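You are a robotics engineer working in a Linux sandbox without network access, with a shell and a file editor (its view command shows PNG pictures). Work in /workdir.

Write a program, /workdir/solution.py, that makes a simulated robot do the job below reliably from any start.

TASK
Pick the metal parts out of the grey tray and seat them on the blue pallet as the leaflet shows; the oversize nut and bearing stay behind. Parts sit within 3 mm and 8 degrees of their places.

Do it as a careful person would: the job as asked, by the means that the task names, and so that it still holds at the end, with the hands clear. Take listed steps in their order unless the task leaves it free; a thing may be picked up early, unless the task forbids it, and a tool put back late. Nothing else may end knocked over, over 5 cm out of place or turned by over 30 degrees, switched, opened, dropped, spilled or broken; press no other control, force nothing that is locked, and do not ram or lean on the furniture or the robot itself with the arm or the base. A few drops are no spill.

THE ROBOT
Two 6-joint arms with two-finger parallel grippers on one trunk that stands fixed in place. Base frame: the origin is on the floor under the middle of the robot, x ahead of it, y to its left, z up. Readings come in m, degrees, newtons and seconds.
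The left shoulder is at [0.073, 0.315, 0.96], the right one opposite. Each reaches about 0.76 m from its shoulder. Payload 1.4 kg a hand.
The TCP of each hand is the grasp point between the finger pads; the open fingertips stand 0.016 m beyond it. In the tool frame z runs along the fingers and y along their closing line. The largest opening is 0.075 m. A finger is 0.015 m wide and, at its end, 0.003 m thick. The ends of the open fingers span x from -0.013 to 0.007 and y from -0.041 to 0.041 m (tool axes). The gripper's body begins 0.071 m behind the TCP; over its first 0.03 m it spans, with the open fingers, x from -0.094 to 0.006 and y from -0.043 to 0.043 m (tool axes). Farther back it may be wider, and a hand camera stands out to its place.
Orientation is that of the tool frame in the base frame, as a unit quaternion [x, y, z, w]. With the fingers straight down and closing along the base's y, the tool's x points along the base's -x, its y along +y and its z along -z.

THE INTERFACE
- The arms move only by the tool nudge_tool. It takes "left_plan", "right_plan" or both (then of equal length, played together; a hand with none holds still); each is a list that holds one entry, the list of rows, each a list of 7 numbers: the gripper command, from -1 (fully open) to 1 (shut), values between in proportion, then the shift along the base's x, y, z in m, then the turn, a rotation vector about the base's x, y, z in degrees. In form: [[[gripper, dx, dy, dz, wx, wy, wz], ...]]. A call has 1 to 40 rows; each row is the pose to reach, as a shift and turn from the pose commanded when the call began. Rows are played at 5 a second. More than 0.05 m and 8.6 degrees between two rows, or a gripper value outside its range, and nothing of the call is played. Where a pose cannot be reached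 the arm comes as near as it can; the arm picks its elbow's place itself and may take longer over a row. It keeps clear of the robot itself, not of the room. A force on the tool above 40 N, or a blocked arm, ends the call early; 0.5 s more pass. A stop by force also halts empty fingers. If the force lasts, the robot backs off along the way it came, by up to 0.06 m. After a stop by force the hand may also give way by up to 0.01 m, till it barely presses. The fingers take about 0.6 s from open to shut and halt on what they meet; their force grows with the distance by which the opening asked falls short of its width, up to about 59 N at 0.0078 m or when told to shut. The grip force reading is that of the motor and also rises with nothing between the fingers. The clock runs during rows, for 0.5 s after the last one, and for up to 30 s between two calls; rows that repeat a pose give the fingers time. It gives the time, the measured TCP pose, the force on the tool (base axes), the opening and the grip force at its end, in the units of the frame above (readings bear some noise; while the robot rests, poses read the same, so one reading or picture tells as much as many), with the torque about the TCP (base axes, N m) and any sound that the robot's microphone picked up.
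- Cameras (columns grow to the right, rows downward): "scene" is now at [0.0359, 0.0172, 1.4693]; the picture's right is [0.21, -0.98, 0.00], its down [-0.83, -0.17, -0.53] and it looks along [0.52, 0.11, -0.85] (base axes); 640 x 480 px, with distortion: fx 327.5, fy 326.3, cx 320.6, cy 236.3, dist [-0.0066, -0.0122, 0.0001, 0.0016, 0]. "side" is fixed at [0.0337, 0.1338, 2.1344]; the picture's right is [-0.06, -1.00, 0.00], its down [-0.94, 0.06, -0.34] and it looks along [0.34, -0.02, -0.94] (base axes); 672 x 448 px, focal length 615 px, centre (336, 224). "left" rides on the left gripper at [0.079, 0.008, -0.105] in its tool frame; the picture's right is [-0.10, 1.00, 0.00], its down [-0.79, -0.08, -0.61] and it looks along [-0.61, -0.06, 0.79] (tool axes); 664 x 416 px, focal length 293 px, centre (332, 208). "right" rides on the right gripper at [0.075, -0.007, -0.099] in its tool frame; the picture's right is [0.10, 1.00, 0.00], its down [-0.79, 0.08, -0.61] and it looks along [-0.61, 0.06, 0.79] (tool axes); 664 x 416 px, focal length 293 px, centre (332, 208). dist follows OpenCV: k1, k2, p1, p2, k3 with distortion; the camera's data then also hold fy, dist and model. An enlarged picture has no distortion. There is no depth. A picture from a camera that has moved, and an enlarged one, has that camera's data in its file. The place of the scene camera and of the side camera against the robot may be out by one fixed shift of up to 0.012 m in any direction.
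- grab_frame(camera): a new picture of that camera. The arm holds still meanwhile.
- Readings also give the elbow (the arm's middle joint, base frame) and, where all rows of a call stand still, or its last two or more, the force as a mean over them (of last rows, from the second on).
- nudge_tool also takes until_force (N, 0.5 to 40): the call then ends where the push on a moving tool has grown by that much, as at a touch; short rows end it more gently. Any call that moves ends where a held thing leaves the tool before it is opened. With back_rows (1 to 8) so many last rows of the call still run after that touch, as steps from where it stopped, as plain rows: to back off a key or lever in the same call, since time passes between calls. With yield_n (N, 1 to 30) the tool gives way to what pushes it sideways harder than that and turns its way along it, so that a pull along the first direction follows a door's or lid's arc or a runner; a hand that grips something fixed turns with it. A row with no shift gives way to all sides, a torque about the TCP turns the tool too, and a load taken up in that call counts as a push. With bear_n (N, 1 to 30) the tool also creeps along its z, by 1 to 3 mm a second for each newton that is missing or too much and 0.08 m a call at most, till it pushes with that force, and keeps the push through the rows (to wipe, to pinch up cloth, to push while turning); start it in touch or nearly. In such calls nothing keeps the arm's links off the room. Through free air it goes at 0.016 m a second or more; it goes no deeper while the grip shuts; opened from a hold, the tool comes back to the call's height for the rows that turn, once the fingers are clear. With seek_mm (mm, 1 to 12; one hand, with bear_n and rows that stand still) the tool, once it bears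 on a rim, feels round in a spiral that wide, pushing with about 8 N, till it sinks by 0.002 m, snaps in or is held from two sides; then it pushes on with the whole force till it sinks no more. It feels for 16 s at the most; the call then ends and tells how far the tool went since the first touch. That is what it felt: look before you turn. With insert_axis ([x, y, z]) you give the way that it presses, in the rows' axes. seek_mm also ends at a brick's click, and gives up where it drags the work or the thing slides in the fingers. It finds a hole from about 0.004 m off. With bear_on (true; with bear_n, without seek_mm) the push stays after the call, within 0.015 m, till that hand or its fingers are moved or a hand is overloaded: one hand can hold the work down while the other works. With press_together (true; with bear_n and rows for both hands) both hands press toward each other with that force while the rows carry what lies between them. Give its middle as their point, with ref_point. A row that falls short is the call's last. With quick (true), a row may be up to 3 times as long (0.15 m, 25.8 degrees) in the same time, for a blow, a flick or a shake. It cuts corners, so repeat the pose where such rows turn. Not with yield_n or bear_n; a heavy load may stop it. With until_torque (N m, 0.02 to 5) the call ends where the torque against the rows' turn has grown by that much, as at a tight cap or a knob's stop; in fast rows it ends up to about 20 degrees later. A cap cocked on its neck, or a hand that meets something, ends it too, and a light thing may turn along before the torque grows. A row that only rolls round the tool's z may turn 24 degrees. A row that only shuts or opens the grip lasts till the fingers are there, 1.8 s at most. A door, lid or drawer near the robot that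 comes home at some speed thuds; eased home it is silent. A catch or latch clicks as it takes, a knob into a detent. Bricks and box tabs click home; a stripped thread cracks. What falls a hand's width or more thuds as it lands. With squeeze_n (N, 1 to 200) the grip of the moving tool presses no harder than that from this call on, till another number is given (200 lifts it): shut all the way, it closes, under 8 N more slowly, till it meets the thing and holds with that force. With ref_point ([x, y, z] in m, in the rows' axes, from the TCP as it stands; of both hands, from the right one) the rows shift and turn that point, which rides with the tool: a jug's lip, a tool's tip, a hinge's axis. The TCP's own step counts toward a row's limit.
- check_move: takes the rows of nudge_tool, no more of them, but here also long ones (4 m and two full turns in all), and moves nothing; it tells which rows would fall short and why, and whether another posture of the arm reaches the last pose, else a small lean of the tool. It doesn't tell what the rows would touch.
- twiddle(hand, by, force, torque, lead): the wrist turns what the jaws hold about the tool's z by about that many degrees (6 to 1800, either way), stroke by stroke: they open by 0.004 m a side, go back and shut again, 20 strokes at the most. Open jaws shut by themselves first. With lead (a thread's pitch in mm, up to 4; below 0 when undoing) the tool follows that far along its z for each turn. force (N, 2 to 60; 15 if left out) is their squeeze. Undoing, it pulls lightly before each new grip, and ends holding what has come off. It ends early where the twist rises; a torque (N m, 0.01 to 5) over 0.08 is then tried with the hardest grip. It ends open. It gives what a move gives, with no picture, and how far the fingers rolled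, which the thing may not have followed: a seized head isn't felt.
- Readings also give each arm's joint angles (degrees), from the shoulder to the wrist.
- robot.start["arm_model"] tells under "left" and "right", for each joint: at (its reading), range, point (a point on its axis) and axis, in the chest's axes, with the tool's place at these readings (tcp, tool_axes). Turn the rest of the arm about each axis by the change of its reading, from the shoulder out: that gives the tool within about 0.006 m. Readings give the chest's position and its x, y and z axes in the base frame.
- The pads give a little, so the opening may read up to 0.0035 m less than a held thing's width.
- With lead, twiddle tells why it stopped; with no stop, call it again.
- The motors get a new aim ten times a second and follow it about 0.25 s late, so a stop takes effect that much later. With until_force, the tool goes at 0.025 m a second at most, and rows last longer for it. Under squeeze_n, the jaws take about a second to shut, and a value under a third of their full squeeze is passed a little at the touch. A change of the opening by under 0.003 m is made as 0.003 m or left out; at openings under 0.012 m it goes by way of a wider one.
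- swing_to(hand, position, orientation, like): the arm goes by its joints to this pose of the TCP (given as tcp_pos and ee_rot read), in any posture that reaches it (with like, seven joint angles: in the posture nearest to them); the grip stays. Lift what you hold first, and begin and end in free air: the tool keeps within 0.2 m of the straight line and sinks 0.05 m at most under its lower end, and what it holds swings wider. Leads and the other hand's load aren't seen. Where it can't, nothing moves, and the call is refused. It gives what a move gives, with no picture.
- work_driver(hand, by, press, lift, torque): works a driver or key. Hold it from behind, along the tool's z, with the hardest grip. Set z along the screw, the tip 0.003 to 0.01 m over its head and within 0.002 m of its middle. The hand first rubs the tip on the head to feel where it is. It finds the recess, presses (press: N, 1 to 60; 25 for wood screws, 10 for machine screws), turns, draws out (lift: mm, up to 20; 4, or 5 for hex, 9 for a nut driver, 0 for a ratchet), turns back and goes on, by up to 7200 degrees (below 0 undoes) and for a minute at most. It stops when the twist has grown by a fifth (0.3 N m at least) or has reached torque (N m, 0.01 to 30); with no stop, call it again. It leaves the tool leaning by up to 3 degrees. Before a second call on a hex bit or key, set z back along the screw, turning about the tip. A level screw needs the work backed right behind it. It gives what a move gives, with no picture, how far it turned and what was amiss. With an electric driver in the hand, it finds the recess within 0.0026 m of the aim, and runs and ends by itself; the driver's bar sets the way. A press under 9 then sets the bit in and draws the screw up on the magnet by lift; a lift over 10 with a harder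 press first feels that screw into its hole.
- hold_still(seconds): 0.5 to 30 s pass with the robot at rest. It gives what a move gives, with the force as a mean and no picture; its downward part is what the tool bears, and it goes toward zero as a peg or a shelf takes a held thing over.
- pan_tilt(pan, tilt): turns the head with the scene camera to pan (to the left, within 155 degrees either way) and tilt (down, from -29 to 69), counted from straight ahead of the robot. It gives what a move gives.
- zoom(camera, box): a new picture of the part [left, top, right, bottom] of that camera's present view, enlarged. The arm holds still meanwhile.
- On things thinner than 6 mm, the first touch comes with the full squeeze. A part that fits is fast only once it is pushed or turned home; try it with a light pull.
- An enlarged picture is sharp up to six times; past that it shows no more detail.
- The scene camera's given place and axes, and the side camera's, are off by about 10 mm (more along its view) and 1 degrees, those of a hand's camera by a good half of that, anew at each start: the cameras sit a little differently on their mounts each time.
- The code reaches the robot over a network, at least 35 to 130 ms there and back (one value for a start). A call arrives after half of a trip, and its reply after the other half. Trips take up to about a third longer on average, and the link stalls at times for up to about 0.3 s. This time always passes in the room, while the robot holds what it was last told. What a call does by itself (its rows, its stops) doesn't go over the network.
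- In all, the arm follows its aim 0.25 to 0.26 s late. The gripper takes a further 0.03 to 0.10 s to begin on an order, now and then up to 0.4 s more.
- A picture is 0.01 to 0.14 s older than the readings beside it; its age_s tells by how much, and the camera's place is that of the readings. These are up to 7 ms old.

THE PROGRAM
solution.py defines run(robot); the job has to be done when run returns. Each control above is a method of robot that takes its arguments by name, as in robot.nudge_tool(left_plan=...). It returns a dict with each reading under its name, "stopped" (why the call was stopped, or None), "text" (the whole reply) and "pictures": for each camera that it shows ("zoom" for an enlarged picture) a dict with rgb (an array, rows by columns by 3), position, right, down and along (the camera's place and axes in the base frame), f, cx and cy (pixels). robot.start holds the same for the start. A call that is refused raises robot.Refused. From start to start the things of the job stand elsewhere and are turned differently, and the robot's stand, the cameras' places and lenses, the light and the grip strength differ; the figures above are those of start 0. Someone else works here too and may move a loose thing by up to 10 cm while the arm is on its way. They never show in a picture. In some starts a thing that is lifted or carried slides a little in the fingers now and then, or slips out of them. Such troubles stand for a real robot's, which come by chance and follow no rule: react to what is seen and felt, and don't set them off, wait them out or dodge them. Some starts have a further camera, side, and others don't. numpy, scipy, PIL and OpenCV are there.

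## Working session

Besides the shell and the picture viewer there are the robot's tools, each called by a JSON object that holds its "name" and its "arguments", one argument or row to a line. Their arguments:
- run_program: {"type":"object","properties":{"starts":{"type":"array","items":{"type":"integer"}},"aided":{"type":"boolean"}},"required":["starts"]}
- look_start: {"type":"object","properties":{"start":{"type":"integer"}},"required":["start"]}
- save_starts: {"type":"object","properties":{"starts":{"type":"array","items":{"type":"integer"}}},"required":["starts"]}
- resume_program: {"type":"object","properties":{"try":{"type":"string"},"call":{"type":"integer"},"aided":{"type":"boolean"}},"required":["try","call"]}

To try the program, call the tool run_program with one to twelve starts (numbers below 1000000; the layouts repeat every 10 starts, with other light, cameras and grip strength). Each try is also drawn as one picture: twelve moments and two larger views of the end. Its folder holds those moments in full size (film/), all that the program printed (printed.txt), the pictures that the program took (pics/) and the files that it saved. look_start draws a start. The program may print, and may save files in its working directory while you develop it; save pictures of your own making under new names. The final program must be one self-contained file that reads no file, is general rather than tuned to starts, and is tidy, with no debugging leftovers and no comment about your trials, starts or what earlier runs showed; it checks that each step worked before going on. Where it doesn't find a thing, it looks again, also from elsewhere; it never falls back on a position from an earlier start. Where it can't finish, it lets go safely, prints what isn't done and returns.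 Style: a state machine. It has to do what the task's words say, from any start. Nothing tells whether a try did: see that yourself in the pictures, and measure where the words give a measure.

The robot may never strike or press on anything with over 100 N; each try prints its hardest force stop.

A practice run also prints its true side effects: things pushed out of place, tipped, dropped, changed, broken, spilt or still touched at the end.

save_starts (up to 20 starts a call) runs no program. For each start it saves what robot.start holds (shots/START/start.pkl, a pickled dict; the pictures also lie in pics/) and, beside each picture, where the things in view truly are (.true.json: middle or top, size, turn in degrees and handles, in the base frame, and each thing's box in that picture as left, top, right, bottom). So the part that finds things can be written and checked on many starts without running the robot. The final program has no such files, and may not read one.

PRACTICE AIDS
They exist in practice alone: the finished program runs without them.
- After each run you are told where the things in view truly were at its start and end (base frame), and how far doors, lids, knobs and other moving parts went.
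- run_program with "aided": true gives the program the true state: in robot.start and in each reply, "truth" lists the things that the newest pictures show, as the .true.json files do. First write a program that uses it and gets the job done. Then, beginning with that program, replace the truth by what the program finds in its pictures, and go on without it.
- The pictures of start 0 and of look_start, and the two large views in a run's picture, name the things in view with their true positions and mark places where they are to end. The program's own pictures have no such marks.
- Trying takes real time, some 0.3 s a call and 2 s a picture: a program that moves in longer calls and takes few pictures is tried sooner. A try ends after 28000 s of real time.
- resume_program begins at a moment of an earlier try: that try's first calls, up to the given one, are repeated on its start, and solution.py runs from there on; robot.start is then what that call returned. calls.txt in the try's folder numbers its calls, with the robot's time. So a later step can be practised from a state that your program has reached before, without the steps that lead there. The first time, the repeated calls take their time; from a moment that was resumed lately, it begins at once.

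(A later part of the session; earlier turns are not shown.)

```bash
cd /workdir/dev; cat job.py
```

```text
# ---------------------------------------------------------------- the job

TRIES, FAULTS = 14, 10  # how often a seat is tried, and how often a state may break off
HEAD_POSES = [(0, 55), (0, 55), (0, 47), (14, 58), (-14, 58), (0, 64), (28, 50), (-28, 50)]


class Job:
    """The state machine: each state is a method that returns the next one, or None at the end.

    It begins with prepare, survey and calibrate. A part then goes through survey, choose, take, deliver, line_up,
    insert and back_off; where one grip cannot bring it to its seat, set_down lays it where a better one can.
    A part that is not seen leads to search, one that no grip fits to make_room and drag.
    Whatever goes wrong leads back to survey, which also checks every seat that should be filled.
    """

    def __init__(self, robot):
        self.link = Link(robot)
        self.arms, self.head, self.scene = self.link.arms, self.link.head, Scene(self.link.head)
        self.relief = self.planner = self.move = self.due = self.held = self.origin = self.goal = None
        self.tries, self.misses = collections.Counter(), collections.defaultdict(list)
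        self.deliveries = self.blind = self.faults = self.vain_searches = 0
        self.searched = self.second_round = False
        self.sought, self.dice = set(), np.random.default_rng(0)

    def run(self):
        state = self.prepare
        while state:
            if DEBUG: log(state.__name__)
            try:
                state = state()
            except (self.link.robot.Refused, ArithmeticError, LookupError, ValueError, cv2.error) as fault:
                if DEBUG: log('FAULT', _tb.format_exc())
                print(f"The state '{state.__name__}' broke off: {fault}")
                state = self.recover
        left = ", ".join(seat.kind.name for seat in self.open_seats())
        print(f"Not seated: {left}." if left else "All twelve parts are seated.")

    # ---- states

    def prepare(self):
        """Finds each hand's camera on its hand, and gets the arms out of the head camera's way."""
        for arm in self.arms:
            for turn in (-25, -10, -40):
                arm.swing(np.array([turn, -5, 88, 55, 90, 0]) * DEG)
                if arm.find_fingertips():
                    break
            arm.swing(PARK)
        self.head.turn(*HEAD_POSES[0])
        return self.survey

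    def survey(self):
        """Parks the arms and looks at the pallet, the tray and all the parts."""
        for arm in self.arms:
            self.park(arm)
        if self.held and not self.holding():
            return self.lose
        if not self.scene.survey([apply(arm.tool(), hand_points(arm, arm.opening)) for arm in self.arms], self.held):
            return self.look_round
        self.relief, self.searched = Relief(self.scene), False
        if not self.arms[0].sightings and not self.arms[1].sightings:
            return self.calibrate
        if not self.held:
            return self.choose
        self.planner = Planner(self.arms, self.scene, self.held, self.planner.seat, self.dice, self.planner.away_from)
        return self.deliver

    def look_round(self):
        """The tray or the pallet was not seen: looks again, then from other head poses, where the arms learn anew."""
        self.blind += 1
        if self.blind >= len(HEAD_POSES):
            return self.finish
        if HEAD_POSES[self.blind] != HEAD_POSES[self.blind - 1]:
            self.head.turn(*HEAD_POSES[self.blind])
            self.scene.wood = None
            for arm in self.arms:
                arm.sightings = []
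        return self.survey

    def calibrate(self):
        """Shows each arm the tray and the pallet from several postures, to learn the arm's errors."""
        for arm in self.arms:
            places = [self.scene.tray.frame[:3, 3], self.scene.pallet.frame[:3, 3]]
            for place, count in zip(sorted(places, key=lambda place: length(place - shoulder(arm.hand))), (5, 3)):
                for q in viewpoints(arm, self.relief, place, count):
                    if self.travel(arm, q, 44 * MM):
                        self.bearings(arm, self.scene.landmarks(), (9,) if len(arm.sightings) < 2 else (4, 9))
            self.park(arm)
        return self.survey if any(arm.sightings for arm in self.arms) else self.look_round

    def choose(self):
        """Takes the leaflet's first open step, and the easiest part for it; one that lies astray goes first."""
        seat = next((seat for seat in self.open_seats() if self.tries[seat] < TRIES), None)
        if seat is None:
            return self.finish
        parts = [part for part in self.scene.parts if part.kind is seat.kind]
        if seat.kind in self.scene.missing() and not self.searched and not (parts and seat in self.sought):
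            self.sought.add(seat)
            return self.search
        self.tries[seat] += 1
        dice = self.dice if self.tries[seat] > 2 else None
        astray = [part for part in parts if part.ground is not self.scene.foam or part.handled]
        untouched = [part for part in parts if part not in astray]
        for candidates, rough in itertools.product((astray, untouched), (False, True)):
            planners = [Planner(self.arms, self.scene, part, seat, dice) for part in candidates]
            moves = [(planner.taking(rough, self.misses[seat][1:]), planner) for planner in planners]
            self.move, self.planner = min(moves, key=lambda pair: pair[0].cost, default=(Move(), None))
            if self.move.cost < DEAD_END:
                if DEBUG: log(seat.kind.name, say(self.move))
                return self.take
        if DEBUG: log(seat.kind.name, len(parts), 'NONE')
        self.tries[seat] += 2
        for part in parts:
            part.doubted = True
        self.due = (astray or parts or [None])[0]
        return self.make_room if self.due else self.survey

    def make_room(self):
        """No grip fits the part that is due: picks a close neighbour of it to be laid aside."""
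        gaps = {part: length(part.middle - self.due.middle) - part.kind.shape.radius for part in self.scene.parts}
        for part in sorted(gaps, key=gaps.get):
            seat = next((seat for seat in self.open_seats() if seat.kind is part.kind), None)
            if seat and part is not self.due and gaps[part] < 0.055:
                self.planner = Planner(self.arms, self.scene, part, seat, away_from=self.due)
                self.move = self.planner.taking()
                if self.move.cost < DEAD_END:
                    if DEBUG: log(part.kind.name, say(self.move))
                    return self.take
        return self.drag

    def drag(self):
        """No neighbour is in the way of a grip: pulls the part into the open with the shut fingertips."""
        self.planner = Planner(self.arms, self.scene, self.due, None)
        pull = self.planner.best_pull()
        move = Move() if pull is None else self.planner.dragging(pull)
        if DEBUG: log('DRAG', pull if pull is None else pull * 1e3, move.cost < math.inf and say(move))
        if move.cost < math.inf:
            arm, top = move.arm, apply(self.due.frame, self.due.kind.shape.hull)[:, 2].max()
            rise = top + 4 * MM - apply(move.tool, TIP * Z)[2]
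            arm.aim_opening(0)
            aside = self.planner.leeway(arm, raised(move.tool, rise), hand_points(arm, 0))
            if self.hover(arm, pose(shift=aside) @ move.tool, rise + 0.06):
                tool = self.as_seen(arm, move.tool)
                arm.glide(pose(shift=aside + (rise + LIFT) * Z) @ tool)
                aim = arm.alight(raised(tool, rise), 0.01, 1.5 * MM, 3 * MM)
                if aim is not None:
                    arm.glide(raised(aim, -rise), pose(shift=pull - rise * Z) @ aim, pace=0.006)
                arm.glide(raised(arm.tool(), rise + LIFT))
        return self.survey

    def search(self):
        """Looks for missing parts on the tray's rim; then with the hands' cameras along its walls and on the pallet."""
        self.searched, wanted = True, self.scene.missing()
        self.scene.look_on_rim()
        nooks = [*self.scene.tray.nooks(self.head.whole.frame[:3, 3]), (self.scene.pallet.frame[:3, 3], 0 * X)]
        for place, wall in nooks:
            if self.scene.missing() != wanted:
                break
            for arm in sorted(self.arms, key=lambda arm: length(place - shoulder(arm.hand))):
                if any(self.travel(arm, q, 44 * MM) for q in viewpoints(arm, self.relief, place, 1, wall, self.dice)):
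                    self.comb(arm)
                    break
            for arm in self.arms:
                self.park(arm)
        self.vain_searches = self.vain_searches + 1 if self.scene.missing() == wanted else 0
        self.relief = Relief(self.scene)
        return self.choose

    def take(self):
        """Looks at the part from above, closes the fingers on it and lifts it.

        If the hand's camera keeps failing to make it out, every fourth try goes by what the head has just seen.
        """
        arm, grip, part = self.move.arm, self.move.grip, self.planner.part
        part.frame, part.doubted, misses = self.move.frame, True, self.misses[self.planner.seat]
        misses.append(self.move)
        arm.aim_opening(grip.opening)
        aside = self.planner.leeway(arm, self.move.tool, hand_points(arm, grip.opening))
        if DEBUG and aside.any(): log('ASIDE', aside * 1e3)
        if not self.hover(arm, pose(shift=aside) @ self.move.tool, 0.06):
            return self.survey
        offset = self.as_seen(arm, np.eye(4))
        seen = Part(part.kind, offset @ part.frame, part.ground, propped=part.propped)
        view = self.scene.tray.screen(arm.look(seen.middle + corners([0.035] * 3)), offset)
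        fit = refit(seen, view, 16 * MM, 10 * DEG, sink=1.2 * MM)
        if DEBUG: note('take', part.kind.name, view, seen, fit, (fit.frame - seen.frame)[:3, 3] * 1e3)
        if fit.share < 0.33 and len(misses) % 4:
            return self.survey
        tool = (seen.frame if fit.share < 0.33 else fit.frame) @ grip.frame
        if aside.any():
            arm.glide(pose(shift=aside + LIFT * Z) @ tool)
        if arm.alight(tool, LIFT, 2.5 * MM, 2 * MM) is None:
            return self.back_off
        shift = step_between(tool, arm.tool())[:3] * [1, 0, 1]
        arm.set_opening(0)
        if DEBUG: log('grip', round(arm.opening * 1e3, 1), 'off', step_between(tool, arm.tool())[:3] * 1e3)
        if not self.holding():
            return self.back_off
        misses.clear()
        self.scene.parts.remove(part)
        self.held, self.origin, self.deliveries = Part(part.kind, part.frame), part.frame, 0
        self.move.grip = Grip(grip.frame @ pose(shift=shift), grip.width, rough=grip.rough)
        aside = self.planner.leeway(arm, self.move.tool, self.bulk(arm))
        if DEBUG and aside.any(): log('ASIDE', aside * 1e3)
        arm.glide(raised(arm.tool(), LIFT), *[pose(shift=aside + LIFT * Z) @ arm.tool()] * bool(aside.any()))
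        return self.deliver

    def deliver(self):
        """Carries the part to its seat or, if this grip does not get it there, to a bare place or its old one."""
        arm, grip = self.move.arm, self.move.grip
        if not self.holding():
            return self.lose
        self.deliveries += 1
        if self.deliveries > 1:
            self.planner.dice = self.dice
        move = self.planner.placing(arm, grip, to_seat=self.deliveries <= 3)
        if DEBUG: log(say(move))
        if self.deliveries > 9:
            return self.let_go
        if move.cost == math.inf or self.deliveries > 7:
            move = Move(DEAD_END, arm, grip, self.origin)
        if not (self.hover(arm, move.tool, 0.055 if move.seat else 0.04) and self.holding()):
            return self.deliver
        self.move = move
        return self.line_up if move.seat else self.set_down

    def set_down(self):
        """Lowers the part onto the bare place under it."""
        arm, frame = self.move.arm, self.move.frame
        tool = self.as_seen(arm, frame) @ self.move.grip.frame
        if not (arm.glide(raised(tool, LIFT), raised(tool, 5 * MM)) and self.holding()):
            return self.deliver
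        arm.glide(raised(tool, -4 * MM), pace=0.005)
        if DEBUG: log('down', (arm.tool() - tool)[:3, 3] * 1e3)
        foot = apply(frame, self.held.kind.shape.hull)[:, 2].min()
        part = Part(self.held.kind, frame, min(self.scene.grounds, key=lambda ground: abs(ground.height - foot)))
        part.handled, part.doubted = True, self.move.grip.rough
        self.scene.parts.append(part)
        return self.back_off

    def let_go(self):
        """No good place can be reached: lowers the part onto whatever is under it."""
        arm = self.move.arm
        tools = raised(arm.tool(), -np.arange(0, 0.3, 2 * MM))
        free = (self.planner.relief.clearance(tools, self.bulk(arm)) > 0) & ~np.isnan(arm.solve(tools, 0.0)[:, 0])
        arm.glide(tools[max(np.argmin(free) - 1, 0)])
        return self.back_off

    def line_up(self):
        """Brings the part just over its seat, as the hand's camera sees both."""
        arm, seat, pallet = self.move.arm, self.move.seat, self.scene.pallet
        for last in (False, True):
            self.measure_grip()
            offset = self.bearings(arm, [pallet, *pallet.seated()])
            if not self.holding():
                return self.lose
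            if offset is None:
                return self.survey
            self.goal = offset @ self.move.tool
            if self.planner.seating(arm, self.move.grip).cost == math.inf:
                return self.deliver
            if not (last or arm.glide(raised(self.goal, seat.entry + 7 * MM))):
                return self.deliver
        return self.insert

    def insert(self):
        """Lowers the part into its seat; where it stays on top, tries again a little to each side."""
        arm, seat = self.move.arm, self.move.seat
        aim = arm.alight(raised(self.goal, seat.entry + 4 * MM), 0.01, 1.2 * MM, 4 * MM)
        twists = about(Z, np.array([1, 1, -1, -1, 1, -1, 0]) * 3 * DEG * bool(seat.kind.sides))
        for shift in [] if aim is None else [0 * X, *circle(3.2 * MM, 6)[0]]:
            over = pose(shift=shift) @ aim
            pushed = raised(over, -seat.entry - 4 * MM - PUSH)
            arm.glide(*[over] * bool(shift.any()), pushed, pace=0.006)
            if DEBUG: log('in', (arm.tool() - self.goal)[:3, 3] * 1e3)
            if (arm.tool() - self.goal)[2, 3] > 1.2 * MM and self.holding():
                arm.glide(*turned(pose(shift=[*circle(3 * MM, 6)[0], 0 * X]) @ pushed, twists))
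                if DEBUG: log('wiggled', (arm.tool() - self.goal)[:3, 3] * 1e3)
            if not self.holding():
                break
            if (arm.tool() - self.goal)[2, 3] < max(3.2 * MM, 0.4 * seat.entry):
                seat.filled = True
                return self.back_off
            arm.glide(raised(over, 2 * MM))
        if not self.holding():
            return self.lose
        arm.glide(raised(self.goal, seat.entry + LIFT))
        return self.deliver

    def lose(self):
        """The part has left the fingers: lifts them before they open. The survey tells if it fell into its seat."""
        if DEBUG: log('LOST', self.held.kind.name, round(self.move.arm.opening * 1e3, 1), self.move.arm.tool()[:3, 3] * 1e3)
        if self.move.seat:
            self.move.seat.filled = True
        self.move.arm.glide(raised(self.move.arm.tool(), LIFT))
        return self.back_off

    def back_off(self):
        """Stops pressing, lets go and lifts the fingers clear."""
        arm = self.move.arm
        arm.follow([arm.q])
        arm.set_opening(self.move.grip.opening)
        self.held = None
        arm.glide(raised(arm.tool(), LIFT))
        self.relief = Relief(self.scene)
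        return self.survey

    def recover(self):
        """A state broke off: looks at everything anew or, after too many such faults, only lets go."""
        self.faults += 1
        if self.faults < FAULTS:
            return self.survey
        return self.let_go if self.held and self.faults < FAULTS + 3 else None

    def finish(self):
        """Lays down what is still held, and goes back once to the steps that failed."""
        if self.held:
            self.deliveries = max(self.deliveries, 3)
            return self.deliver
        if self.second_round or self.blind >= len(HEAD_POSES) or not self.open_seats():
            return None
        self.second_round, self.tries = True, collections.Counter(dict.fromkeys(self.open_seats(), TRIES // 2))
        return self.survey

    # ---- steps that states share

    def open_seats(self):
        return [seat for seat in self.scene.pallet.seats if not seat.filled]

    def holding(self):
        return self.move.grip.holds(self.move.arm.opening)

    def load(self, arm):
        """Points on what the arm holds, in its tool's frame."""
        held = self.held and arm is self.move.arm
        return apply(inv(self.move.grip.frame), self.held.kind.shape.hull[::2]) if held else np.zeros((0, 3))

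    def bulk(self, arm):
        return np.vstack([hand_points(arm, max(arm.opening, arm.aimed_opening())), self.load(arm)])

    def travel(self, arm, goal, wanted=14 * MM, relief=None, most_lack=0.59):
        """Swings an arm to these readings, if there is a way with room enough; tells whether it got there."""
        stops, lack = route(arm, relief or self.relief, goal, self.bulk(arm), wanted)
        if DEBUG and lack > 0.3: log('ROUTE LACKS', round(lack, 2))
        return lack <= most_lack and arm.swing(*stops)

    def hover(self, arm, tool, height):
        q = arm.solve(raised(tool, LIFT), 0.0)
        return not np.isnan(q[0]) and self.travel(arm, perch(arm, q, tool[2, 3] + height), relief=self.planner.relief)

    def park(self, arm):
        if np.abs(arm.q - PARK).max() > 3 * DEG:
            if any(self.travel(arm, PARK, 24 * MM, most_lack=1) if self.relief else arm.swing(PARK) for _ in range(3)):
                arm.settle(PARK)

    def look(self, arm):
        """A whole picture of a hand's camera that knows what hides things in it, and what is too far off to tell."""
        view = arm.look()
        view.mask_off(view.silhouette(apply(arm.tool(), self.load(arm)), 3 * MM), beyond=0.55)
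        return view

    def bearings(self, arm, things, reaches=(3, 7)):
        """Corrects an arm by what its camera sees of known things; gives how far off they still seem, or None."""
        view = self.look(arm)
        middle = np.r_[arm.tool()[:2, 3], self.scene.deck.height]
        group = Group([thing for thing in things if length(thing.frame[:3, 3] - middle) < 0.6], pose(shift=middle))
        for reach in reaches if group.members else ():
            fit = sight(group, view, arm.tool(), reach)
            if DEBUG: note('pallet', '', view, group, fit, step_between(arm.tool(), fit.frame @ inv(group.frame) @ arm.tool()) * np.repeat([1e3, 1 / DEG], 3), fit.count)
            if fit.share > 0.55 and fit.count > 100:
                return arm.learn(group.frame, view, fit)
        return None

    def as_seen(self, arm, frame):
        """A pose in the scene, corrected for what is left of the arm's errors where it now stands."""
        offset = self.bearings(arm, self.scene.landmarks())
        return frame if offset is None else offset @ frame

    def comb(self, arm):
        """Sweeps all that the hand's camera sees for missing parts; after vain searches a poorer likeness will do."""
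        back = inv(self.as_seen(arm, np.eye(4)))

        def corrected(view):
            view.frame = back @ view.frame
            return view

        def closeup(place):
            return corrected(arm.look(place + corners([0.045, 0.045, 0.01])))

        whole = corrected(self.look(arm))
        for ground in self.scene.grounds:
            self.scene.sweep(ground, whole, closeup, LIKENESS * 0.75 ** min(self.vain_searches, 2))

    def measure_grip(self):
        """Finds the held part in the hand's camera; it can only have slid on the pads, or turned about their line."""
        arm, grip, part = self.move.arm, self.move.grip, self.held
        tool, shape = arm.tool(), part.kind.shape
        part.frame = tool @ inv(grip.frame)
        view = arm.look(part.middle + corners([shape.radius + 0.012] * 2 + [shape.height / 2 + 0.01]))
        for other in self.scene.pallet.seated():
            if 0 < view.inside(other.middle)[2] < view.inside(part.middle)[2]:
                view.mask_off(other.cover(view, 2 * MM))
        slides = grid(span(6 * MM, 1.5 * MM), [0], span(6 * MM, 1.5 * MM))
        frames = [tool @ pose(rot(turn * Y), PAD + slides) @ pose(shift=-PAD) @ inv(grip.frame)
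                  for turn in span(12 * DEG, 4 * DEG)]
        scores = np.concatenate([rank(part, view, group, 0.8 * MM) for group in frames])
        covariance = hinged(grip.frame @ pose(shift=PAD), [2 * MM, 0.5 * MM, 2 * MM, 0.01, 0.04, 0.015])
        fits = [fit_edges(part, view, start, covariance, [2, 1.2, 0.8, 0.6], part.frame)
                for start in [part.frame, *distinct(np.concatenate(frames), scores, 2, 3 * MM, 0.02)]]
        fit = max(fits, key=lambda fit: fit.share * (1.1 if fit is fits[0] else 1))
        if DEBUG: note('held', part.kind.name, view, part, fit, step_between(tool @ pose(shift=PAD), fit.frame @ grip.frame @ pose(shift=PAD)) * np.repeat([1e3, 1 / DEG], 3))
        if fit.share > 0.35:
            self.move.grip = Grip(inv(fit.frame) @ tool, grip.width)


def run(robot):
    Job(robot).run()
```

```bash
cd /workdir/dev; cat find.py
```

```text
# ---------------------------------------------------------------- finding things in pictures

LIKENESS = 0.3  # the least score with which a part has to explain a patch


def disc(radius):
    return cv2.getStructuringElement(cv2.MORPH_ELLIPSE, (2 * int(round(radius)) + 1,) * 2)


def opened(mask, radius):
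    return cv2.morphologyEx(mask.astype(np.uint8), cv2.MORPH_OPEN, disc(radius)).astype(bool)


def colours(view):
    return cv2.GaussianBlur(view.rgb / np.float32(255), (0, 0), 1).transpose(2, 0, 1)


def tint(view):
    """Each pixel's colour, whatever its brightness: the logarithms of red and green over blue."""
    light = np.log(view.smooth(1.0) + 0.004)
    return light[..., :2] - light[..., 2:]


def blue_mask(view):
    red, green, blue = colours(view)
    return (blue - red > np.maximum(0.42 * blue, 0.15)) & (blue > green)


def warm_mask(view, least=0.6):
    """Bronze, brass and the red seal."""
    red, _, blue = colours(view)
    return (red - blue > least * red) & (red > 0.15)


def wood_mask(view, wood):
    """The pixels that have the table's colour, lit or in shade."""
    red, green = (tint(view) - np.log(wood[:2] / wood[2])).transpose(2, 0, 1)
    return (np.abs(red) < 0.45) & (np.abs(green - 0.55 * red) < 0.16) & (view.smooth(1.0)[..., 0] > 0.25 * wood[0])


def gloom_mask(view, wood):
    """The pixels that could be the table in deep shade, where it looks redder."""
    red = tint(view)[..., 0] - math.log(wood[0] / wood[2])
    return (red > 0) & (red < 1.3) & (view.smooth(1.0)[..., 0] < 0.5 * wood[0])


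def patches(mask, scale, least=70e-6):
    """The mask's patches of at least that area (square metres), largest first; scale is in pixels per metre."""
    mask = cv2.morphologyEx(opened(mask, 1.1 * MM * scale).astype(np.uint8), cv2.MORPH_CLOSE, disc(3 * MM * scale))
    _, labels, stats, _ = cv2.connectedComponentsWithStats(mask)
    areas = stats[1:, cv2.CC_STAT_AREA]
    return [labels == label + 1 for label in np.argsort(-areas) if areas[label] > least * scale ** 2]


def footprint(view, patch, height):
    """The middle, the long side and the heading of a patch that lies at this height."""
    flat = view.on_plane(np.argwhere(patch)[:, ::-1], height)[:, :2]
    middle, sides, angle = cv2.minAreaRect(flat.astype(np.float32))
    return np.array([*middle, height]), sorted(sides), (angle + (90 if sides[1] > sides[0] else 0)) * DEG


def pallet_guesses(view, height=None):
    """Rough poses of the pallet, from the largest blue patches; without a height, their size tells their distance."""
    eye = view.frame[:3, 3]
    for patch in patches(blue_mask(view), 1 / MM)[:3]:
        middle, sides, yaw = footprint(view, patch, eye[2] - 1)
        drop = (Pallet.LENGTH + Pallet.WIDTH + 0.012) / sum(sides) if height is None else eye[2] - height
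        yield pose(rot(yaw * Z), eye + drop * (middle - eye))


def tray_guesses(view, height, wood):
    """Rough poses of the tray: a bright rim with dark inside it and the table round it."""
    cell, xs, ys = 6 * MM, np.arange(0.0, 1.1, 6 * MM), np.arange(-0.9, 0.9, 6 * MM)
    pixels = view.pixels(grid(xs, ys, [height])).reshape(len(xs), len(ys), 2).astype(np.float32)
    bright = np.log(view.sample(pixels, 1.0).mean(-1) + 0.01)
    table = cv2.remap(wood_mask(view, wood).astype(np.float32), pixels[..., 0], pixels[..., 1], cv2.INTER_NEAREST)
    found = []
    for yaw in np.arange(-90, 90, 3) * DEG:
        local = np.abs(grid(span(0.3, cell), span(0.3, cell), [0]) @ rot(yaw * Z))[:, :2]
        beyond = (local - np.array(Tray.OUTER) / 2).max(1).reshape(len(span(0.3, cell)), -1)
        rim, inside, round_it = (band / band.sum() for band in (
            (beyond > -0.014) & (beyond < 0), (beyond > -0.04) & (beyond < -0.016), (beyond > 0.003) & (beyond < 0.03)))
        score = cv2.filter2D(bright, -1, rim - inside) + cv2.filter2D(table, -1, round_it - rim - inside)
        row, column = np.unravel_index(score.argmax(), score.shape)
        found.append((score.max(), pose(rot(yaw * Z), [xs[row], ys[column], height])))
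    scores, frames = (np.array(column) for column in zip(*found))
    yield from distinct(frames, scores, 3, 0.03, 0.2)


def fit_large(model, view, starts, covariance, prior=None):
    """The best fit of the pallet, the tray or a group from these rough poses."""
    fits = [fit_edges(model, view, start, covariance, [9, 6, 4, 3, 2, 1.5, 1, 0.8], prior) for start in starts]
    return max(fits, key=lambda fit: fit.count)


class Group:
    """Several things as one model with this frame."""

    def __init__(self, things, frame):
        self.frame = frame
        self.members = [(thing, inv(frame) @ thing.frame) for thing in things]

    def edges(self, eye):
        edges = Edges()
        for thing, frame in self.members:
            own, axes = thing.edges(apply(inv(frame), eye)), frame[:3, :3].T
            edges.add(apply(frame, own.points), own.along @ axes, own.out @ axes, own.look, own.seen, own.weight)
        edges.done()
        for thing, frame in self.members:
            if isinstance(thing, Tray):
                edges.seen = edges.seen & ~thing.hides(apply(inv(frame), edges.points), apply(inv(frame), eye))
        return edges


def sight(group, view, tool, reach):
    """Fits a group in the picture of a hand's camera, whose line of sight may be off by reach (degrees)."""
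    eye, axes = view.frame[:3, 3], view.frame[:3, :3]
    turns = axes @ rot(grid(span(reach, 1), span(reach, 1), span(reach / 2, 4)) * DEG) @ axes.T
    nearer = np.outer(span(reach * 4 * MM, 0.012), -Z)
    frames = (pose(turns, eye + nearer[:, None]) @ pose(shift=-eye) @ group.frame).reshape(-1, 4, 4)
    starts = [group.frame, *distinct(frames, rank(group, view, frames, 3 * MM), 3, 0.01, 0.05)]
    covariance = hinged(inv(group.frame) @ tool, [reach * 2.5 * MM] * 3 + [reach / 4 * DEG] * 3)
    return fit_large(group, view, starts, covariance, group.frame)


def head_surplus(frame, view, odd):
    """How much wider a screw in this pose looks at its head than at its tip, in a map of what is not the ground."""
    across = span(11 * MM, 0.5 * MM)[:, None] * unit(np.cross(Z, apply(inv(frame), view.frame[:3, 3])))
    widths = []
    for height in (50 * MM, 6 * MM):
        points = apply(frame, (height + span(3 * MM, MM))[:, None, None] * Z + across)
        if view.hides(points.reshape(-1, 3)).any():
            return 6 * MM
        section = cv2.remap(odd, view.pixels(points).astype(np.float32), None, cv2.INTER_LINEAR).mean(0)
        widths.append((2 * section > section.max() + min(section[0], section[-1])).sum() * 0.5 * MM)
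    return widths[0] - widths[1]


def fit_gleam(part, view, reach, turn):
    """Fits a lying screw, seen from the side. Its outline mirrors the ground, so the band along its top has to tell."""
    light = view.smooth(1.0) + 0.004
    near = view.silhouette(part.middle + circle(0.045, 8)[0]) & part.ground.region(view)
    if not near.any():
        return Fit(part.frame)
    change = np.log(light / np.median(light[near], 0))
    odd = np.clip(np.maximum(np.abs(change[..., 2] - change[..., 0]) / 0.7, change.mean(-1) / 1.4), 0, 1)
    odd = cv2.morphologyEx(odd, cv2.MORPH_TOPHAT, np.ones([int(0.012 * view.scale(part.middle)) * 2 + 1] * 2))
    fit = Fit(part.frame)
    for reach, step, turns in ((reach, 1.5 * MM, span(turn, 5 * DEG)), (1.5 * MM, 0.3 * MM, span(4 * DEG, DEG))):
        blurred = cv2.GaussianBlur(odd, (0, 0), max(0.5, (step / 2 + 0.3 * MM) * view.scale(part.middle)))
        start = fit.frame
        centre = apply(start, part.kind.middle)
        shifts = pose(shift=grid(span(reach, step), span(reach, step), [0]) + centre)
        for angle in turns:
            frames = shifts @ pose(rot(angle * Z)) @ pose(shift=-centre) @ start
            frame, means = frames[len(frames) // 2], []
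            for points in part.kind.shape.gleam(apply(inv(frame), view.frame[:3, 3]), part.up):
                pixels = view.pixels(apply(frames, points[~view.hides(apply(frame, points))])).astype(np.float32)
                total = cv2.remap(blurred, pixels, None, cv2.INTER_LINEAR).sum(1) if pixels.size else 0
                means.append(total / max(len(points), 1))
            scores = np.broadcast_to(means[0] - means[1], len(frames))
            if scores.max() > fit.share:
                fit = Fit(frames[scores.argmax()], scores.max())
    return Fit(fit.frame, fit.share * np.interp(head_surplus(fit.frame, view, odd) / MM, [-4, 3], [0.4, 1]))


def refit(part, view, reach, turn=0.0, sink=0.7 * MM):
    """The best fit of a part within a reach (m) and a turn of its supposed pose; a mostly hidden one counts less."""
    lying, long = abs(part.up[2]) < 0.9, part.kind.name == "screw"
    if lying and long and facing(part.middle, part.frame[:3, 2], view.frame[:3, 3]) < 0.72:
        return fit_gleam(part, view, reach, turn)
    turns = span(turn, (5 if long else 10) * DEG) if part.kind.sides or lying else [0.0]
    covariance = spread(part.up, 5 * MM, 4 * MM if part.propped else sink, 0.3, 0.2 if part.propped else 0.01)
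    starts = [*search(part, view, part.frame, part.middle, reach, 2 * MM, turns, 2 + long), part.frame]
    fit = max((fit_edges(part, view, start, covariance, [2.5, 1.5, 1]) for start in starts), key=lambda fit: fit.count)
    edges = part.edges(apply(inv(fit.frame), view.frame[:3, 3]))
    hidden = view.hides(apply(fit.frame, edges.points[edges.seen])).mean()
    return Fit(fit.frame, fit.share * min(1, 2.5 * (1 - hidden)))


def colour_match(kind, view, mask):
    """How well the colour under a mask suits a kind, from 0 to 1."""
    warm = warm_mask(view, 0.42 if kind.hue else 0.6) & mask
    if warm.sum() < 0.15 * mask.sum():
        return 1.0 if kind.hue is None else 0.3
    red, green, _ = colours(view)
    return 0.3 + 0.7 * math.exp(-((np.median(green[warm] / red[warm]) - (kind.hue or 2)) / 0.2) ** 2)


def explain(view, patch, ground, kind, tip):
    """The scores and poses with which a part of this kind, at this tip, explains a patch of the picture."""
    middle, sides, heading = footprint(view, patch, ground.height + 10 * MM)
    size, match = max(2 * kind.shape.radius, kind.shape.height), colour_match(kind, view, patch)
    if not 0.6 * size < sides[1] < size + 0.04 or match < 0.4:
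        return
    light, upright, propped = np.sqrt(view.smooth(1.0).max(-1)) * patch, abs(math.cos(tip)) > 0.9, tip not in kind.rests
    turn = 10 * DEG if size > 0.05 else 30 * DEG if upright else 90 * DEG
    yaws = np.arange(0, 360, 60 if propped and size < 0.05 else 360 if upright and not propped else 180) * DEG
    for yaw in heading + yaws + (kind.name == "screw") * math.pi / 2:
        part = Part(kind, kind.resting(tip, yaw, middle - 10 * MM * Z), ground, propped=propped)
        eye = view.frame[:3, 3]
        part.frame[:2, 3] += ((eye - middle) * (part.middle[2] - middle[2]) / (eye[2] - middle[2]))[:2]
        fit = refit(part, view, 10 * MM, turn)
        part.frame = fit.frame
        part.propped = propped and not part.stands_flat()
        cover = part.cover(view, 0.5 * MM)
        explained, filled = light[cover].sum() / light.sum(), patch[cover].sum() / max(cover.sum(), 1)
        score = match * fit.share * explained ** 2 * min(1, 2 * filled) * (0.8 if part.propped else 1)
        if DEBUG: note('identify', kind.name, view, part, fit, np.array([match, explained, filled, score, tip / DEG]))
        yield score, part


def identify(view, patch, ground, kinds):
    """The best score for a patch, and the part that has it: as it usually rests, else otherwise, else aslant."""
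    found = [(0.0, None)]
    for tips in (lambda kind: kind.rests[:1], lambda kind: kind.rests[1:], lambda kind: kind.leans):
        if max(score for score, _ in found) < 0.55:
            found += [pair for kind in kinds for tip in tips(kind) for pair in explain(view, patch, ground, kind, tip)]
    return max(found, key=lambda pair: pair[0])


class Ground:
    """A level face that parts can rest on; region(view) masks it, foreign(view, region) what has not its colour."""

    def __init__(self, name, region, foreign):
        self.name, self.region, self.foreign, self.height = name, region, foreign, None

    def things(self, view):
        region = self.region(view)
        return region & self.foreign(view, region) if region.any() else region


class Scene:
    """What is known of the table and the things on it, in the head camera's levelled frame."""

    def __init__(self, head):
        self.head, self.pallet, self.tray = head, Pallet(), Tray()
        self.grounds = (Ground("tray", self.foam_region, self.not_foam),
                        Ground("pallet", self.deck_region, lambda view, _: ~blue_mask(view)),
                        Ground("table", self.table_region, self.not_table))
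        self.foam, self.deck, self.table = self.grounds
        self.parts, self.lumps, self.hands = [], [], []
        self.wood = self.outline = self.bare = self.tall = self.held = None

    def survey(self, hands, held=None):
        """Looks at everything anew; hands are the outlines of the parked grippers. Tells whether it found enough."""
        whole, self.hands, self.held = self.head.look(), hands, held
        if self.wood is None and not self.find_level(whole):
            return False
        if not (self.locate(self.pallet, pallet_guesses(whole, self.deck.height), *self.pallet.seated())
                and self.locate(self.tray, tray_guesses(whole, self.table.height + Tray.HEIGHT, self.wood))):
            return False
        self.tray.screen(self.tray.view)
        for seat in self.pallet.seats:
            seat.filled = seat.filled and (self.sits(seat, self.pallet.view) or self.sits(seat))
        self.map_table(whole)
        self.find_parts()
        return True

    def find_level(self, whole):
        """Levels the head camera by the tray's rim, and learns the table's height and colour."""
        for pallet in pallet_guesses(whole):
            box = apply(pallet, self.pallet.box)
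            wood = np.median(whole.smooth(1.0)[whole.silhouette(box, 0.04) & ~whole.silhouette(box, 0.01)], 0) + 0.004
            for guess in tray_guesses(whole, pallet[2, 3] - Pallet.HEIGHT + Tray.HEIGHT, wood):
                view = self.head.look(apply(guess, self.tray.box * [1.1, 1.1, 1]))
                fit, covariance = Fit(guess), spread(Z, 0.03, 0.03, 0.1, 0.1)
                for _ in range(2):
                    shifts = np.outer([0, -0.025, 0.025, -0.05, 0.05], fit.frame[:3, 3] - view.frame[:3, 3])
                    fit = fit_large(self.tray, view, pose(shift=shifts) @ fit.frame, covariance)
                if DEBUG: note('locate', 'level', view, self.tray, fit)
                if fit.share > 0.8:
                    self.wood, self.tray.frame = wood, self.head.level(fit.frame)
                    self.table.height = self.tray.frame[2, 3] - Tray.HEIGHT
                    self.foam.height = self.tray.frame[2, 3] - Tray.DEPTH
                    self.deck.height = self.table.height + Pallet.HEIGHT
                    return True
        return False

    def locate(self, thing, guesses, *riders):
        """Finds the pallet or the tray, with what rides on it: where it was, or else near one of the guesses."""
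        model, best, view = Group([thing, *riders], thing.frame) if riders else thing, Fit(None, 0.5), None
        for guess in itertools.chain([] if thing.frame is None else [thing.frame], guesses):
            close = self.head.look(apply(guess, thing.box * [1.1, 1.1, 1]))
            starts = [guess] if guess is thing.frame else [guess, guess @ pose(rot(math.pi * Z))]
            for _ in range(2):
                fit = fit_large(model, close, starts, spread(Z, 0.03, 0.02 * MM, 0.1, 0.0002))
                starts = [raised(levelled(fit.frame), guess[2, 3] - fit.frame[2, 3])]
            if DEBUG: note('locate', type(thing).__name__, close, model, fit)
            if fit.share > best.share:
                best, view = Fit(starts[0], fit.share), close
            if best.share > 0.64:
                break
        if view:
            thing.frame, thing.view = best.frame, view
        return view is not None

    def sits(self, seat, view=None):
        """Whether a picture, or else a close-up, shows the seat's part in it rather than cocked on its edge."""
        part, shape = self.pallet.part_in(seat), seat.kind.shape
        view = view or self.head.closeup(part.middle)
        fit = fit_edges(part, view, part.frame, spread(Z, 2 * MM, 1 * MM, 0.06, 0.03), [2.5, 1.5, 1])
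        rival = refit(Part(seat.kind, part.frame, sunk=part.sunk, propped=True), view, 8 * MM, 30 * DEG)
        crown = shape.hull[shape.hull[:, 2] > shape.height - 1.5 * MM]
        wanted, *found = view.pixels(apply(np.array([part.frame, fit.frame, rival.frame]), crown))
        off, rival_off = length(found - wanted).max(1) / view.scale(part.middle)
        top = view.silhouette(apply(part.frame, crown))
        if DEBUG: note('sits', seat.kind.name, view, part, fit, off * 1e3, blue_mask(view)[top].mean(), rival.share / max(fit.share, 0.01), rival_off * 1e3)
        return (fit.share > 0.4 and off < 2.2 * MM and blue_mask(view)[top].sum() < 0.4 * top.sum()
                and (rival.share < 1.15 * fit.share or rival_off < 2.8 * MM))

    def landmarks(self):
        """All that has sure edges, which a loose screw has not."""
        loose = [part for part in self.parts if part.kind.name != "screw"]
        return [self.pallet, self.tray, *self.pallet.seated(), *loose]

    def fixtures(self, view, margin):
        """A mask of the tray and of the pallet with all that can stand on it."""
        pallet = self.pallet.box + np.outer(self.pallet.box[:, 2] == 0, 0.015 * Z)
        return np.any([view.silhouette(apply(self.tray.frame, self.tray.box), margin),
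                       view.silhouette(apply(self.pallet.frame, pallet), margin),
                       *(part.cover(view, margin) for part in self.pallet.seated())], 0)

    def grippers(self, view):
        return np.any([view.silhouette(hand, 0.04) for hand in self.hands], 0)

    def map_table(self, whole):
        """Finds the table's outline, its bare places, and what stands tall on it."""
        fixtures = self.fixtures(whole, 6 * MM)
        wood = wood_mask(whole, self.wood)
        top = patches(opened(wood, 2) | fixtures, 1 / MM)[0]
        self.outline = whole.on_plane(cv2.convexHull(np.argwhere(top & wood)[:, ::-1])[:, 0], self.table.height)
        other = whole.silhouette(self.outline) & ~top & ~self.grippers(whole)
        self.bare, self.tall = top & wood & ~fixtures, opened(other, 0.04 * whole.scale(self.pallet.frame[:3, 3]))
        self.tall = cv2.dilate(self.tall.astype(np.uint8), disc(12)).astype(bool) & other

    def foam_region(self, view):
        return (view.silhouette(self.tray.outline(Tray.FOAM, Tray.DEPTH, -3 * MM))
                & view.silhouette(self.tray.outline(Tray.INNER, 0, -2 * MM)))

    def deck_region(self, view):
        features = np.any([view.silhouette(hull, 1.5 * MM) for hull in self.pallet.features()], 0)
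        return view.silhouette(apply(self.pallet.frame, self.pallet.box * [0.98, 0.97, 0])) & ~features

    def table_region(self, view):
        inland = self.outline - 0.015 * unit(self.outline - self.outline.mean(0))
        return view.silhouette(inland) & ~self.fixtures(view, 3 * MM)

    @staticmethod
    def not_foam(view, region):
        light = view.smooth(1.5).max(-1)
        return (light > 2.6 * np.median(light[region]) + 0.004) | warm_mask(view)

    def not_table(self, view, region):
        wood = np.median(view.smooth(1.0)[region], 0) + 0.004
        gloom = gloom_mask(view, wood) & view.silhouette(self.tray.outline(Tray.OUTER, Tray.HEIGHT, 0.025))
        return ~(wood_mask(view, wood) | gloom | self.grippers(view))

    def missing(self):
        """The kinds of which fewer parts are known than the kit has."""
        known = [part.kind for part in self.parts + self.pallet.seated() + [self.held] if part]
        return [kind for kind in KINDS.values() if known.count(kind) < kind.count]

    def still_there(self, part):
        views = {self.foam: self.tray.view, self.deck: self.pallet.view}
        view = views.get(part.ground) or self.head.closeup(part.middle)
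        fit = refit(part, view, 8 * MM, 10 * DEG)
        if part.handled or part.shift_to(fit.frame) > 2 * MM:
            part.frame = fit.frame
        cover = part.cover(view)
        things = part.ground.things(view) & cover
        if DEBUG: note('still', part.kind.name, view, part, fit, things.sum() / cover.sum())
        return fit.share > 0.4 and things.sum() > 0.2 * cover.sum() and colour_match(part.kind, view, things) > 0.4

    def find_parts(self):
        self.parts, self.lumps = [part for part in self.parts if not part.doubted and self.still_there(part)], []
        for ground, view in zip(self.grounds, (self.tray.view, self.pallet.view, self.head.whole)):
            if self.missing():
                self.lumps += self.sweep(ground, view, self.head.closeup)
        for seat in self.pallet.seats:
            if not seat.filled and seat.kind in self.missing():
                seat.filled = self.sits(seat, self.pallet.view)
        for kind, under in itertools.product(self.missing(), self.parts):
            if kind in self.missing() and under.kind.can_bear(kind):
                top = np.r_[under.middle[:2], apply(under.frame, under.kind.shape.hull)[:, 2].max()]
                self.look_on_top(kind, self.head.closeup(top), top, under.kind.shape.radius, under.ground)

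    def look_on_rim(self):
        """Looks for missing parts all along the top of the tray's wall."""
        tops = apply(self.tray.frame, rectangle(*np.add(Tray.OUTER, Tray.INNER) / 2, (8, 11), 0.015)[0])
        for kind, top in itertools.product(self.missing(), tops):
            if kind in self.missing() and kind.leans.size:
                self.look_on_top(kind, self.tray.view, top, 0.02, self.foam)

    def look_on_top(self, kind, view, top, reach, ground):
        """Adds a part of this kind if one lies flat within reach of a place on top of another thing."""
        part = Part(kind, kind.resting(0.0, 0.0, top), ground)
        fit = refit(part, view, reach, 90 * DEG)
        part.frame, part.propped = fit.frame, True
        if DEBUG and fit.share > .55: log('  on top', kind.name, top * 1e3, round(fit.share, 2))
        if fit.share > (0.6 if kind.hue else 0.7) and colour_match(kind, view, part.cover(view)) > 0.4:
            self.parts.append(part)

    def strays(self, ground, view):
        """The patches on a ground that neither a known part nor the camera's own hand explains."""
        mask = ground.things(view)
        for part in self.parts:
            mask &= ~part.cover(view, 2.5 * MM)
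        mask[mask] = ~view.hides(view.on_plane(np.argwhere(mask)[:, ::-1], ground.height))
        return patches(mask, view.scale(view.on_plane(view.size / 2, ground.height)))

    def sweep(self, ground, view, closeup, least=LIKENESS):
        """Takes a close look at each stray patch on a ground, and adds the missing parts; gives the other lumps."""
        found, lumps = [], []
        for patch in self.strays(ground, view):
            middle, sides, _ = footprint(view, patch, ground.height + 10 * MM)
            if sides[1] > 0.12 or sides[0] < 6 * MM or any(length(part.middle - middle) < 0.02 for part in self.parts):
                continue
            close = self.tray.screen(closeup(middle))
            near = close.silhouette(middle + circle(sides[1] / 2, 8)[0])
            sharp = max(self.strays(ground, close), key=lambda mask: (mask & near).sum(), default=~near)
            score, part = identify(close, sharp, ground, self.missing()) if (sharp & near).any() else (0.0, None)
            found.append((score, part, (middle, sides[1] / 2)))
        for score, part, lump in sorted(found, key=lambda item: -item[0]):
            if DEBUG and (score < .55 or abs(part.up[2] - math.cos(part.kind.rests[0])) > .1): log('  swept', ground.name, part and (part.kind.name, round(math.degrees(math.acos(np.clip(part.up[2], -1, 1))))), round(score, 2), lump[0] * 1e3)
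            if score < least or part.kind not in self.missing():
                lumps.append(lump)
            elif all(length(other.middle - part.middle) > 0.012 for other in self.parts):
                self.parts.append(part)
        return lumps
```

```bash
cd /workdir; ls runs/053_start164 | head -80; ls runs/053_start164/film; ls runs/053_start164/pics | sed -n 1,400p | tr '\n' ' ' | cut -c1-3000
```

```text
calls.txt
film
film.png
log.txt
n0024_pallet_.jpg
n0027_pallet_.jpg
n0030_pallet_.jpg
n0033_pallet_.jpg
n0036_pallet_.jpg
n0038_pallet_.jpg
n0041_pallet_.jpg
n0043_pallet_.jpg
n0047_pallet_.jpg
n0049_pallet_.jpg
n0052_pallet_.jpg
n0054_pallet_.jpg
n0056_pallet_.jpg
n0059_pallet_.jpg
n0062_pallet_.jpg
n0064_pallet_.jpg
n0071_pallet_.jpg
n0072_take_screw.jpg
n0079_pallet_.jpg
n0094_pallet_.jpg
n0095_take_screw.jpg
n0110_sits_screw.jpg
n0113_pallet_.jpg
n0120_pallet_.jpg
n0125_pallet_.jpg
n0130_pallet_.jpg
n0135_pallet_.jpg
n0141_pallet_.jpg
n0142_take_screw.jpg
n0150_pallet_.jpg
n0163_sits_screw.jpg
n0165_pallet_.jpg
n0166_take_screw.jpg
n0174_held_screw.jpg
n0175_pallet_.jpg
n0177_held_screw.jpg
n0178_pallet_.jpg
n0193_sits_screw.jpg
n0195_pallet_.jpg
n0200_pallet_.jpg
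n0205_pallet_.jpg
n0210_pallet_.jpg
n0219_pallet_.jpg
n0227_sits_screw.jpg
n0229_pallet_.jpg
n0234_pallet_.jpg
n0239_pallet_.jpg
n0244_pallet_.jpg
n0253_pallet_.jpg
n0261_sits_screw.jpg
n0263_pallet_.jpg
n0268_pallet_.jpg
n0273_pallet_.jpg
n0278_pallet_.jpg
n0286_pallet_.jpg
n0293_sits_screw.jpg
n0295_pallet_.jpg
n0302_pallet_.jpg
n0308_pallet_.jpg
n0313_pallet_.jpg
n0318_pallet_.jpg
n0326_sits_screw.jpg
n0329_pallet_.jpg
n0336_pallet_.jpg
n0341_pallet_.jpg
n0347_pallet_.jpg
n0353_pallet_.jpg
n0361_sits_screw.jpg
n0363_pallet_.jpg
n0364_take_bush.jpg
n0371_pallet_.jpg
n0384_sits_screw.jpg
n0386_pallet_.jpg
n0387_take_bush.jpg
n0393_held_bush.jpg
n0394_pallet_.jpg
00_0s.png
01_95s.png
02_211s.png
03_364s.png
04_611s.png
05_791s.png
06_941s.png
07_1207s.png
08_1459s.png
09_1600s.png
10_1705s.png
11_1829s.png
000_left.json 000_left.png 000_right.json 000_right.png 000_scene.json 000_scene.png 000_side.json 000_side.png 003_zoom.json 003_zoom.png 006_zoom.json 006_zoom.png 011_zoom.json 011_zoom.png 013_zoom.json 013_zoom.png 017_scene.json 017_scene.png 018_zoom.json 018_zoom.png 019_zoom.json 019_zoom.png 020_zoom.json 020_zoom.png 021_zoom.json 021_zoom.png 022_zoom.json 022_zoom.png 023_zoom.json 023_zoom.png 024_zoom.json 024_zoom.png 028_left.json 028_left.png 032_left.json 032_left.png 036_left.json 036_left.png 040_left.json 040_left.png 044_left.json 044_left.png 047_left.json 047_left.png 051_left.json 051_left.png 054_left.json 054_left.png 059_right.json 059_right.png 062_right.json 062_right.png 066_right.json 066_right.png 069_right.json 069_right.png 072_right.json 072_right.png 075_right.json 075_right.png 079_right.json 079_right.png 081_right.json 081_right.png 085_scene.json 085_scene.png 086_zoom.json 086_zoom.png 087_zoom.json 087_zoom.png 089_left.json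 089_left.png 090_zoom.json 090_zoom.png 099_left.json 099_left.png 1000_left.json 1000_left.png 1001_left.json 1001_left.png 1002_zoom.json 1002_zoom.png 1003_zoom.json 1003_zoom.png 1008_left.json 1008_left.png 1009_left.json 1009_left.png 1010_zoom.json 1010_zoom.png 1015_left.json 1015_left.png 1016_left.json 1016_left.png 1020_left.json 1020_left.png 1021_left.json 1021_left.png 1025_right.json 1025_right.png 1026_right.json 1026_right.png 1029_scene.json 1029_scene.png 1030_zoom.json 1030_zoom.png 1031_zoom.json 1031_zoom.png 111_scene.json 111_scene.png 112_zoom.json 112_zoom.png 113_zoom.json 113_zoom.png 114_zoom.json 114_zoom.png 116_right.json 116_right.png 117_zoom.json 117_zoom.png 133_scene.json 133_scene.png 134_zoom.json 134_zoom.png 135_zoom.json 135_zoom.png 138_left.json 138_left.png 139_left.json 139_left.png 140_zoom.json 140_zoom.png 146_left.json 146_left.png 147_left.json 147_left.png 152_left.json 152_left.png 153_left.json 153_left.png 157_left.json 157_left.png 158_left.json 158_left.png 163_right.json 163_right.png 164_right.json 164_right.png 165_zoom.json 165_zoom.png 170_left.json 170_left.png 171_zoom.json 171_zoom.png 180_left.json 180_left.png 191_scene.json 191_scene.png 192_zoom.json 192_zoom.png 193_zoom.json 193_zoom.png 194_zoom.json 194_zoom.png 196_right.json 196_right.png 197_zoom.json 197_zoom.png 206_zoom.json 206_zoom.png 207_right.json 207_right.png 209_zoom.json 209_zoom.png 210_right.json 210_right.png 224_scene.json 224_scene.png 225_zoom.json 225_zoom.png 226_zoom.json 226_zoom.png 228_left.json 228_left.png 229_left.json 229_left.png 233_left.json 233_left.png 234_left.json 234_left.png 239_left.json 239_left.png 240_left.json 240_left.png 244_left.json 244_left.png 245_left.json 245_left.png 246_zoom.json 246_zoom.png 247_zoom.json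 247_zoom.png 249_zoom.json 249_zoom.png 250_zoom.json 250_zoom.png 254_right.json 254_right.png 255_right.json 255_right.png 256_zoom.json 256_zoom.png 257_zoom.json 257_zoom.png 260_scene.json 260_scene.
```

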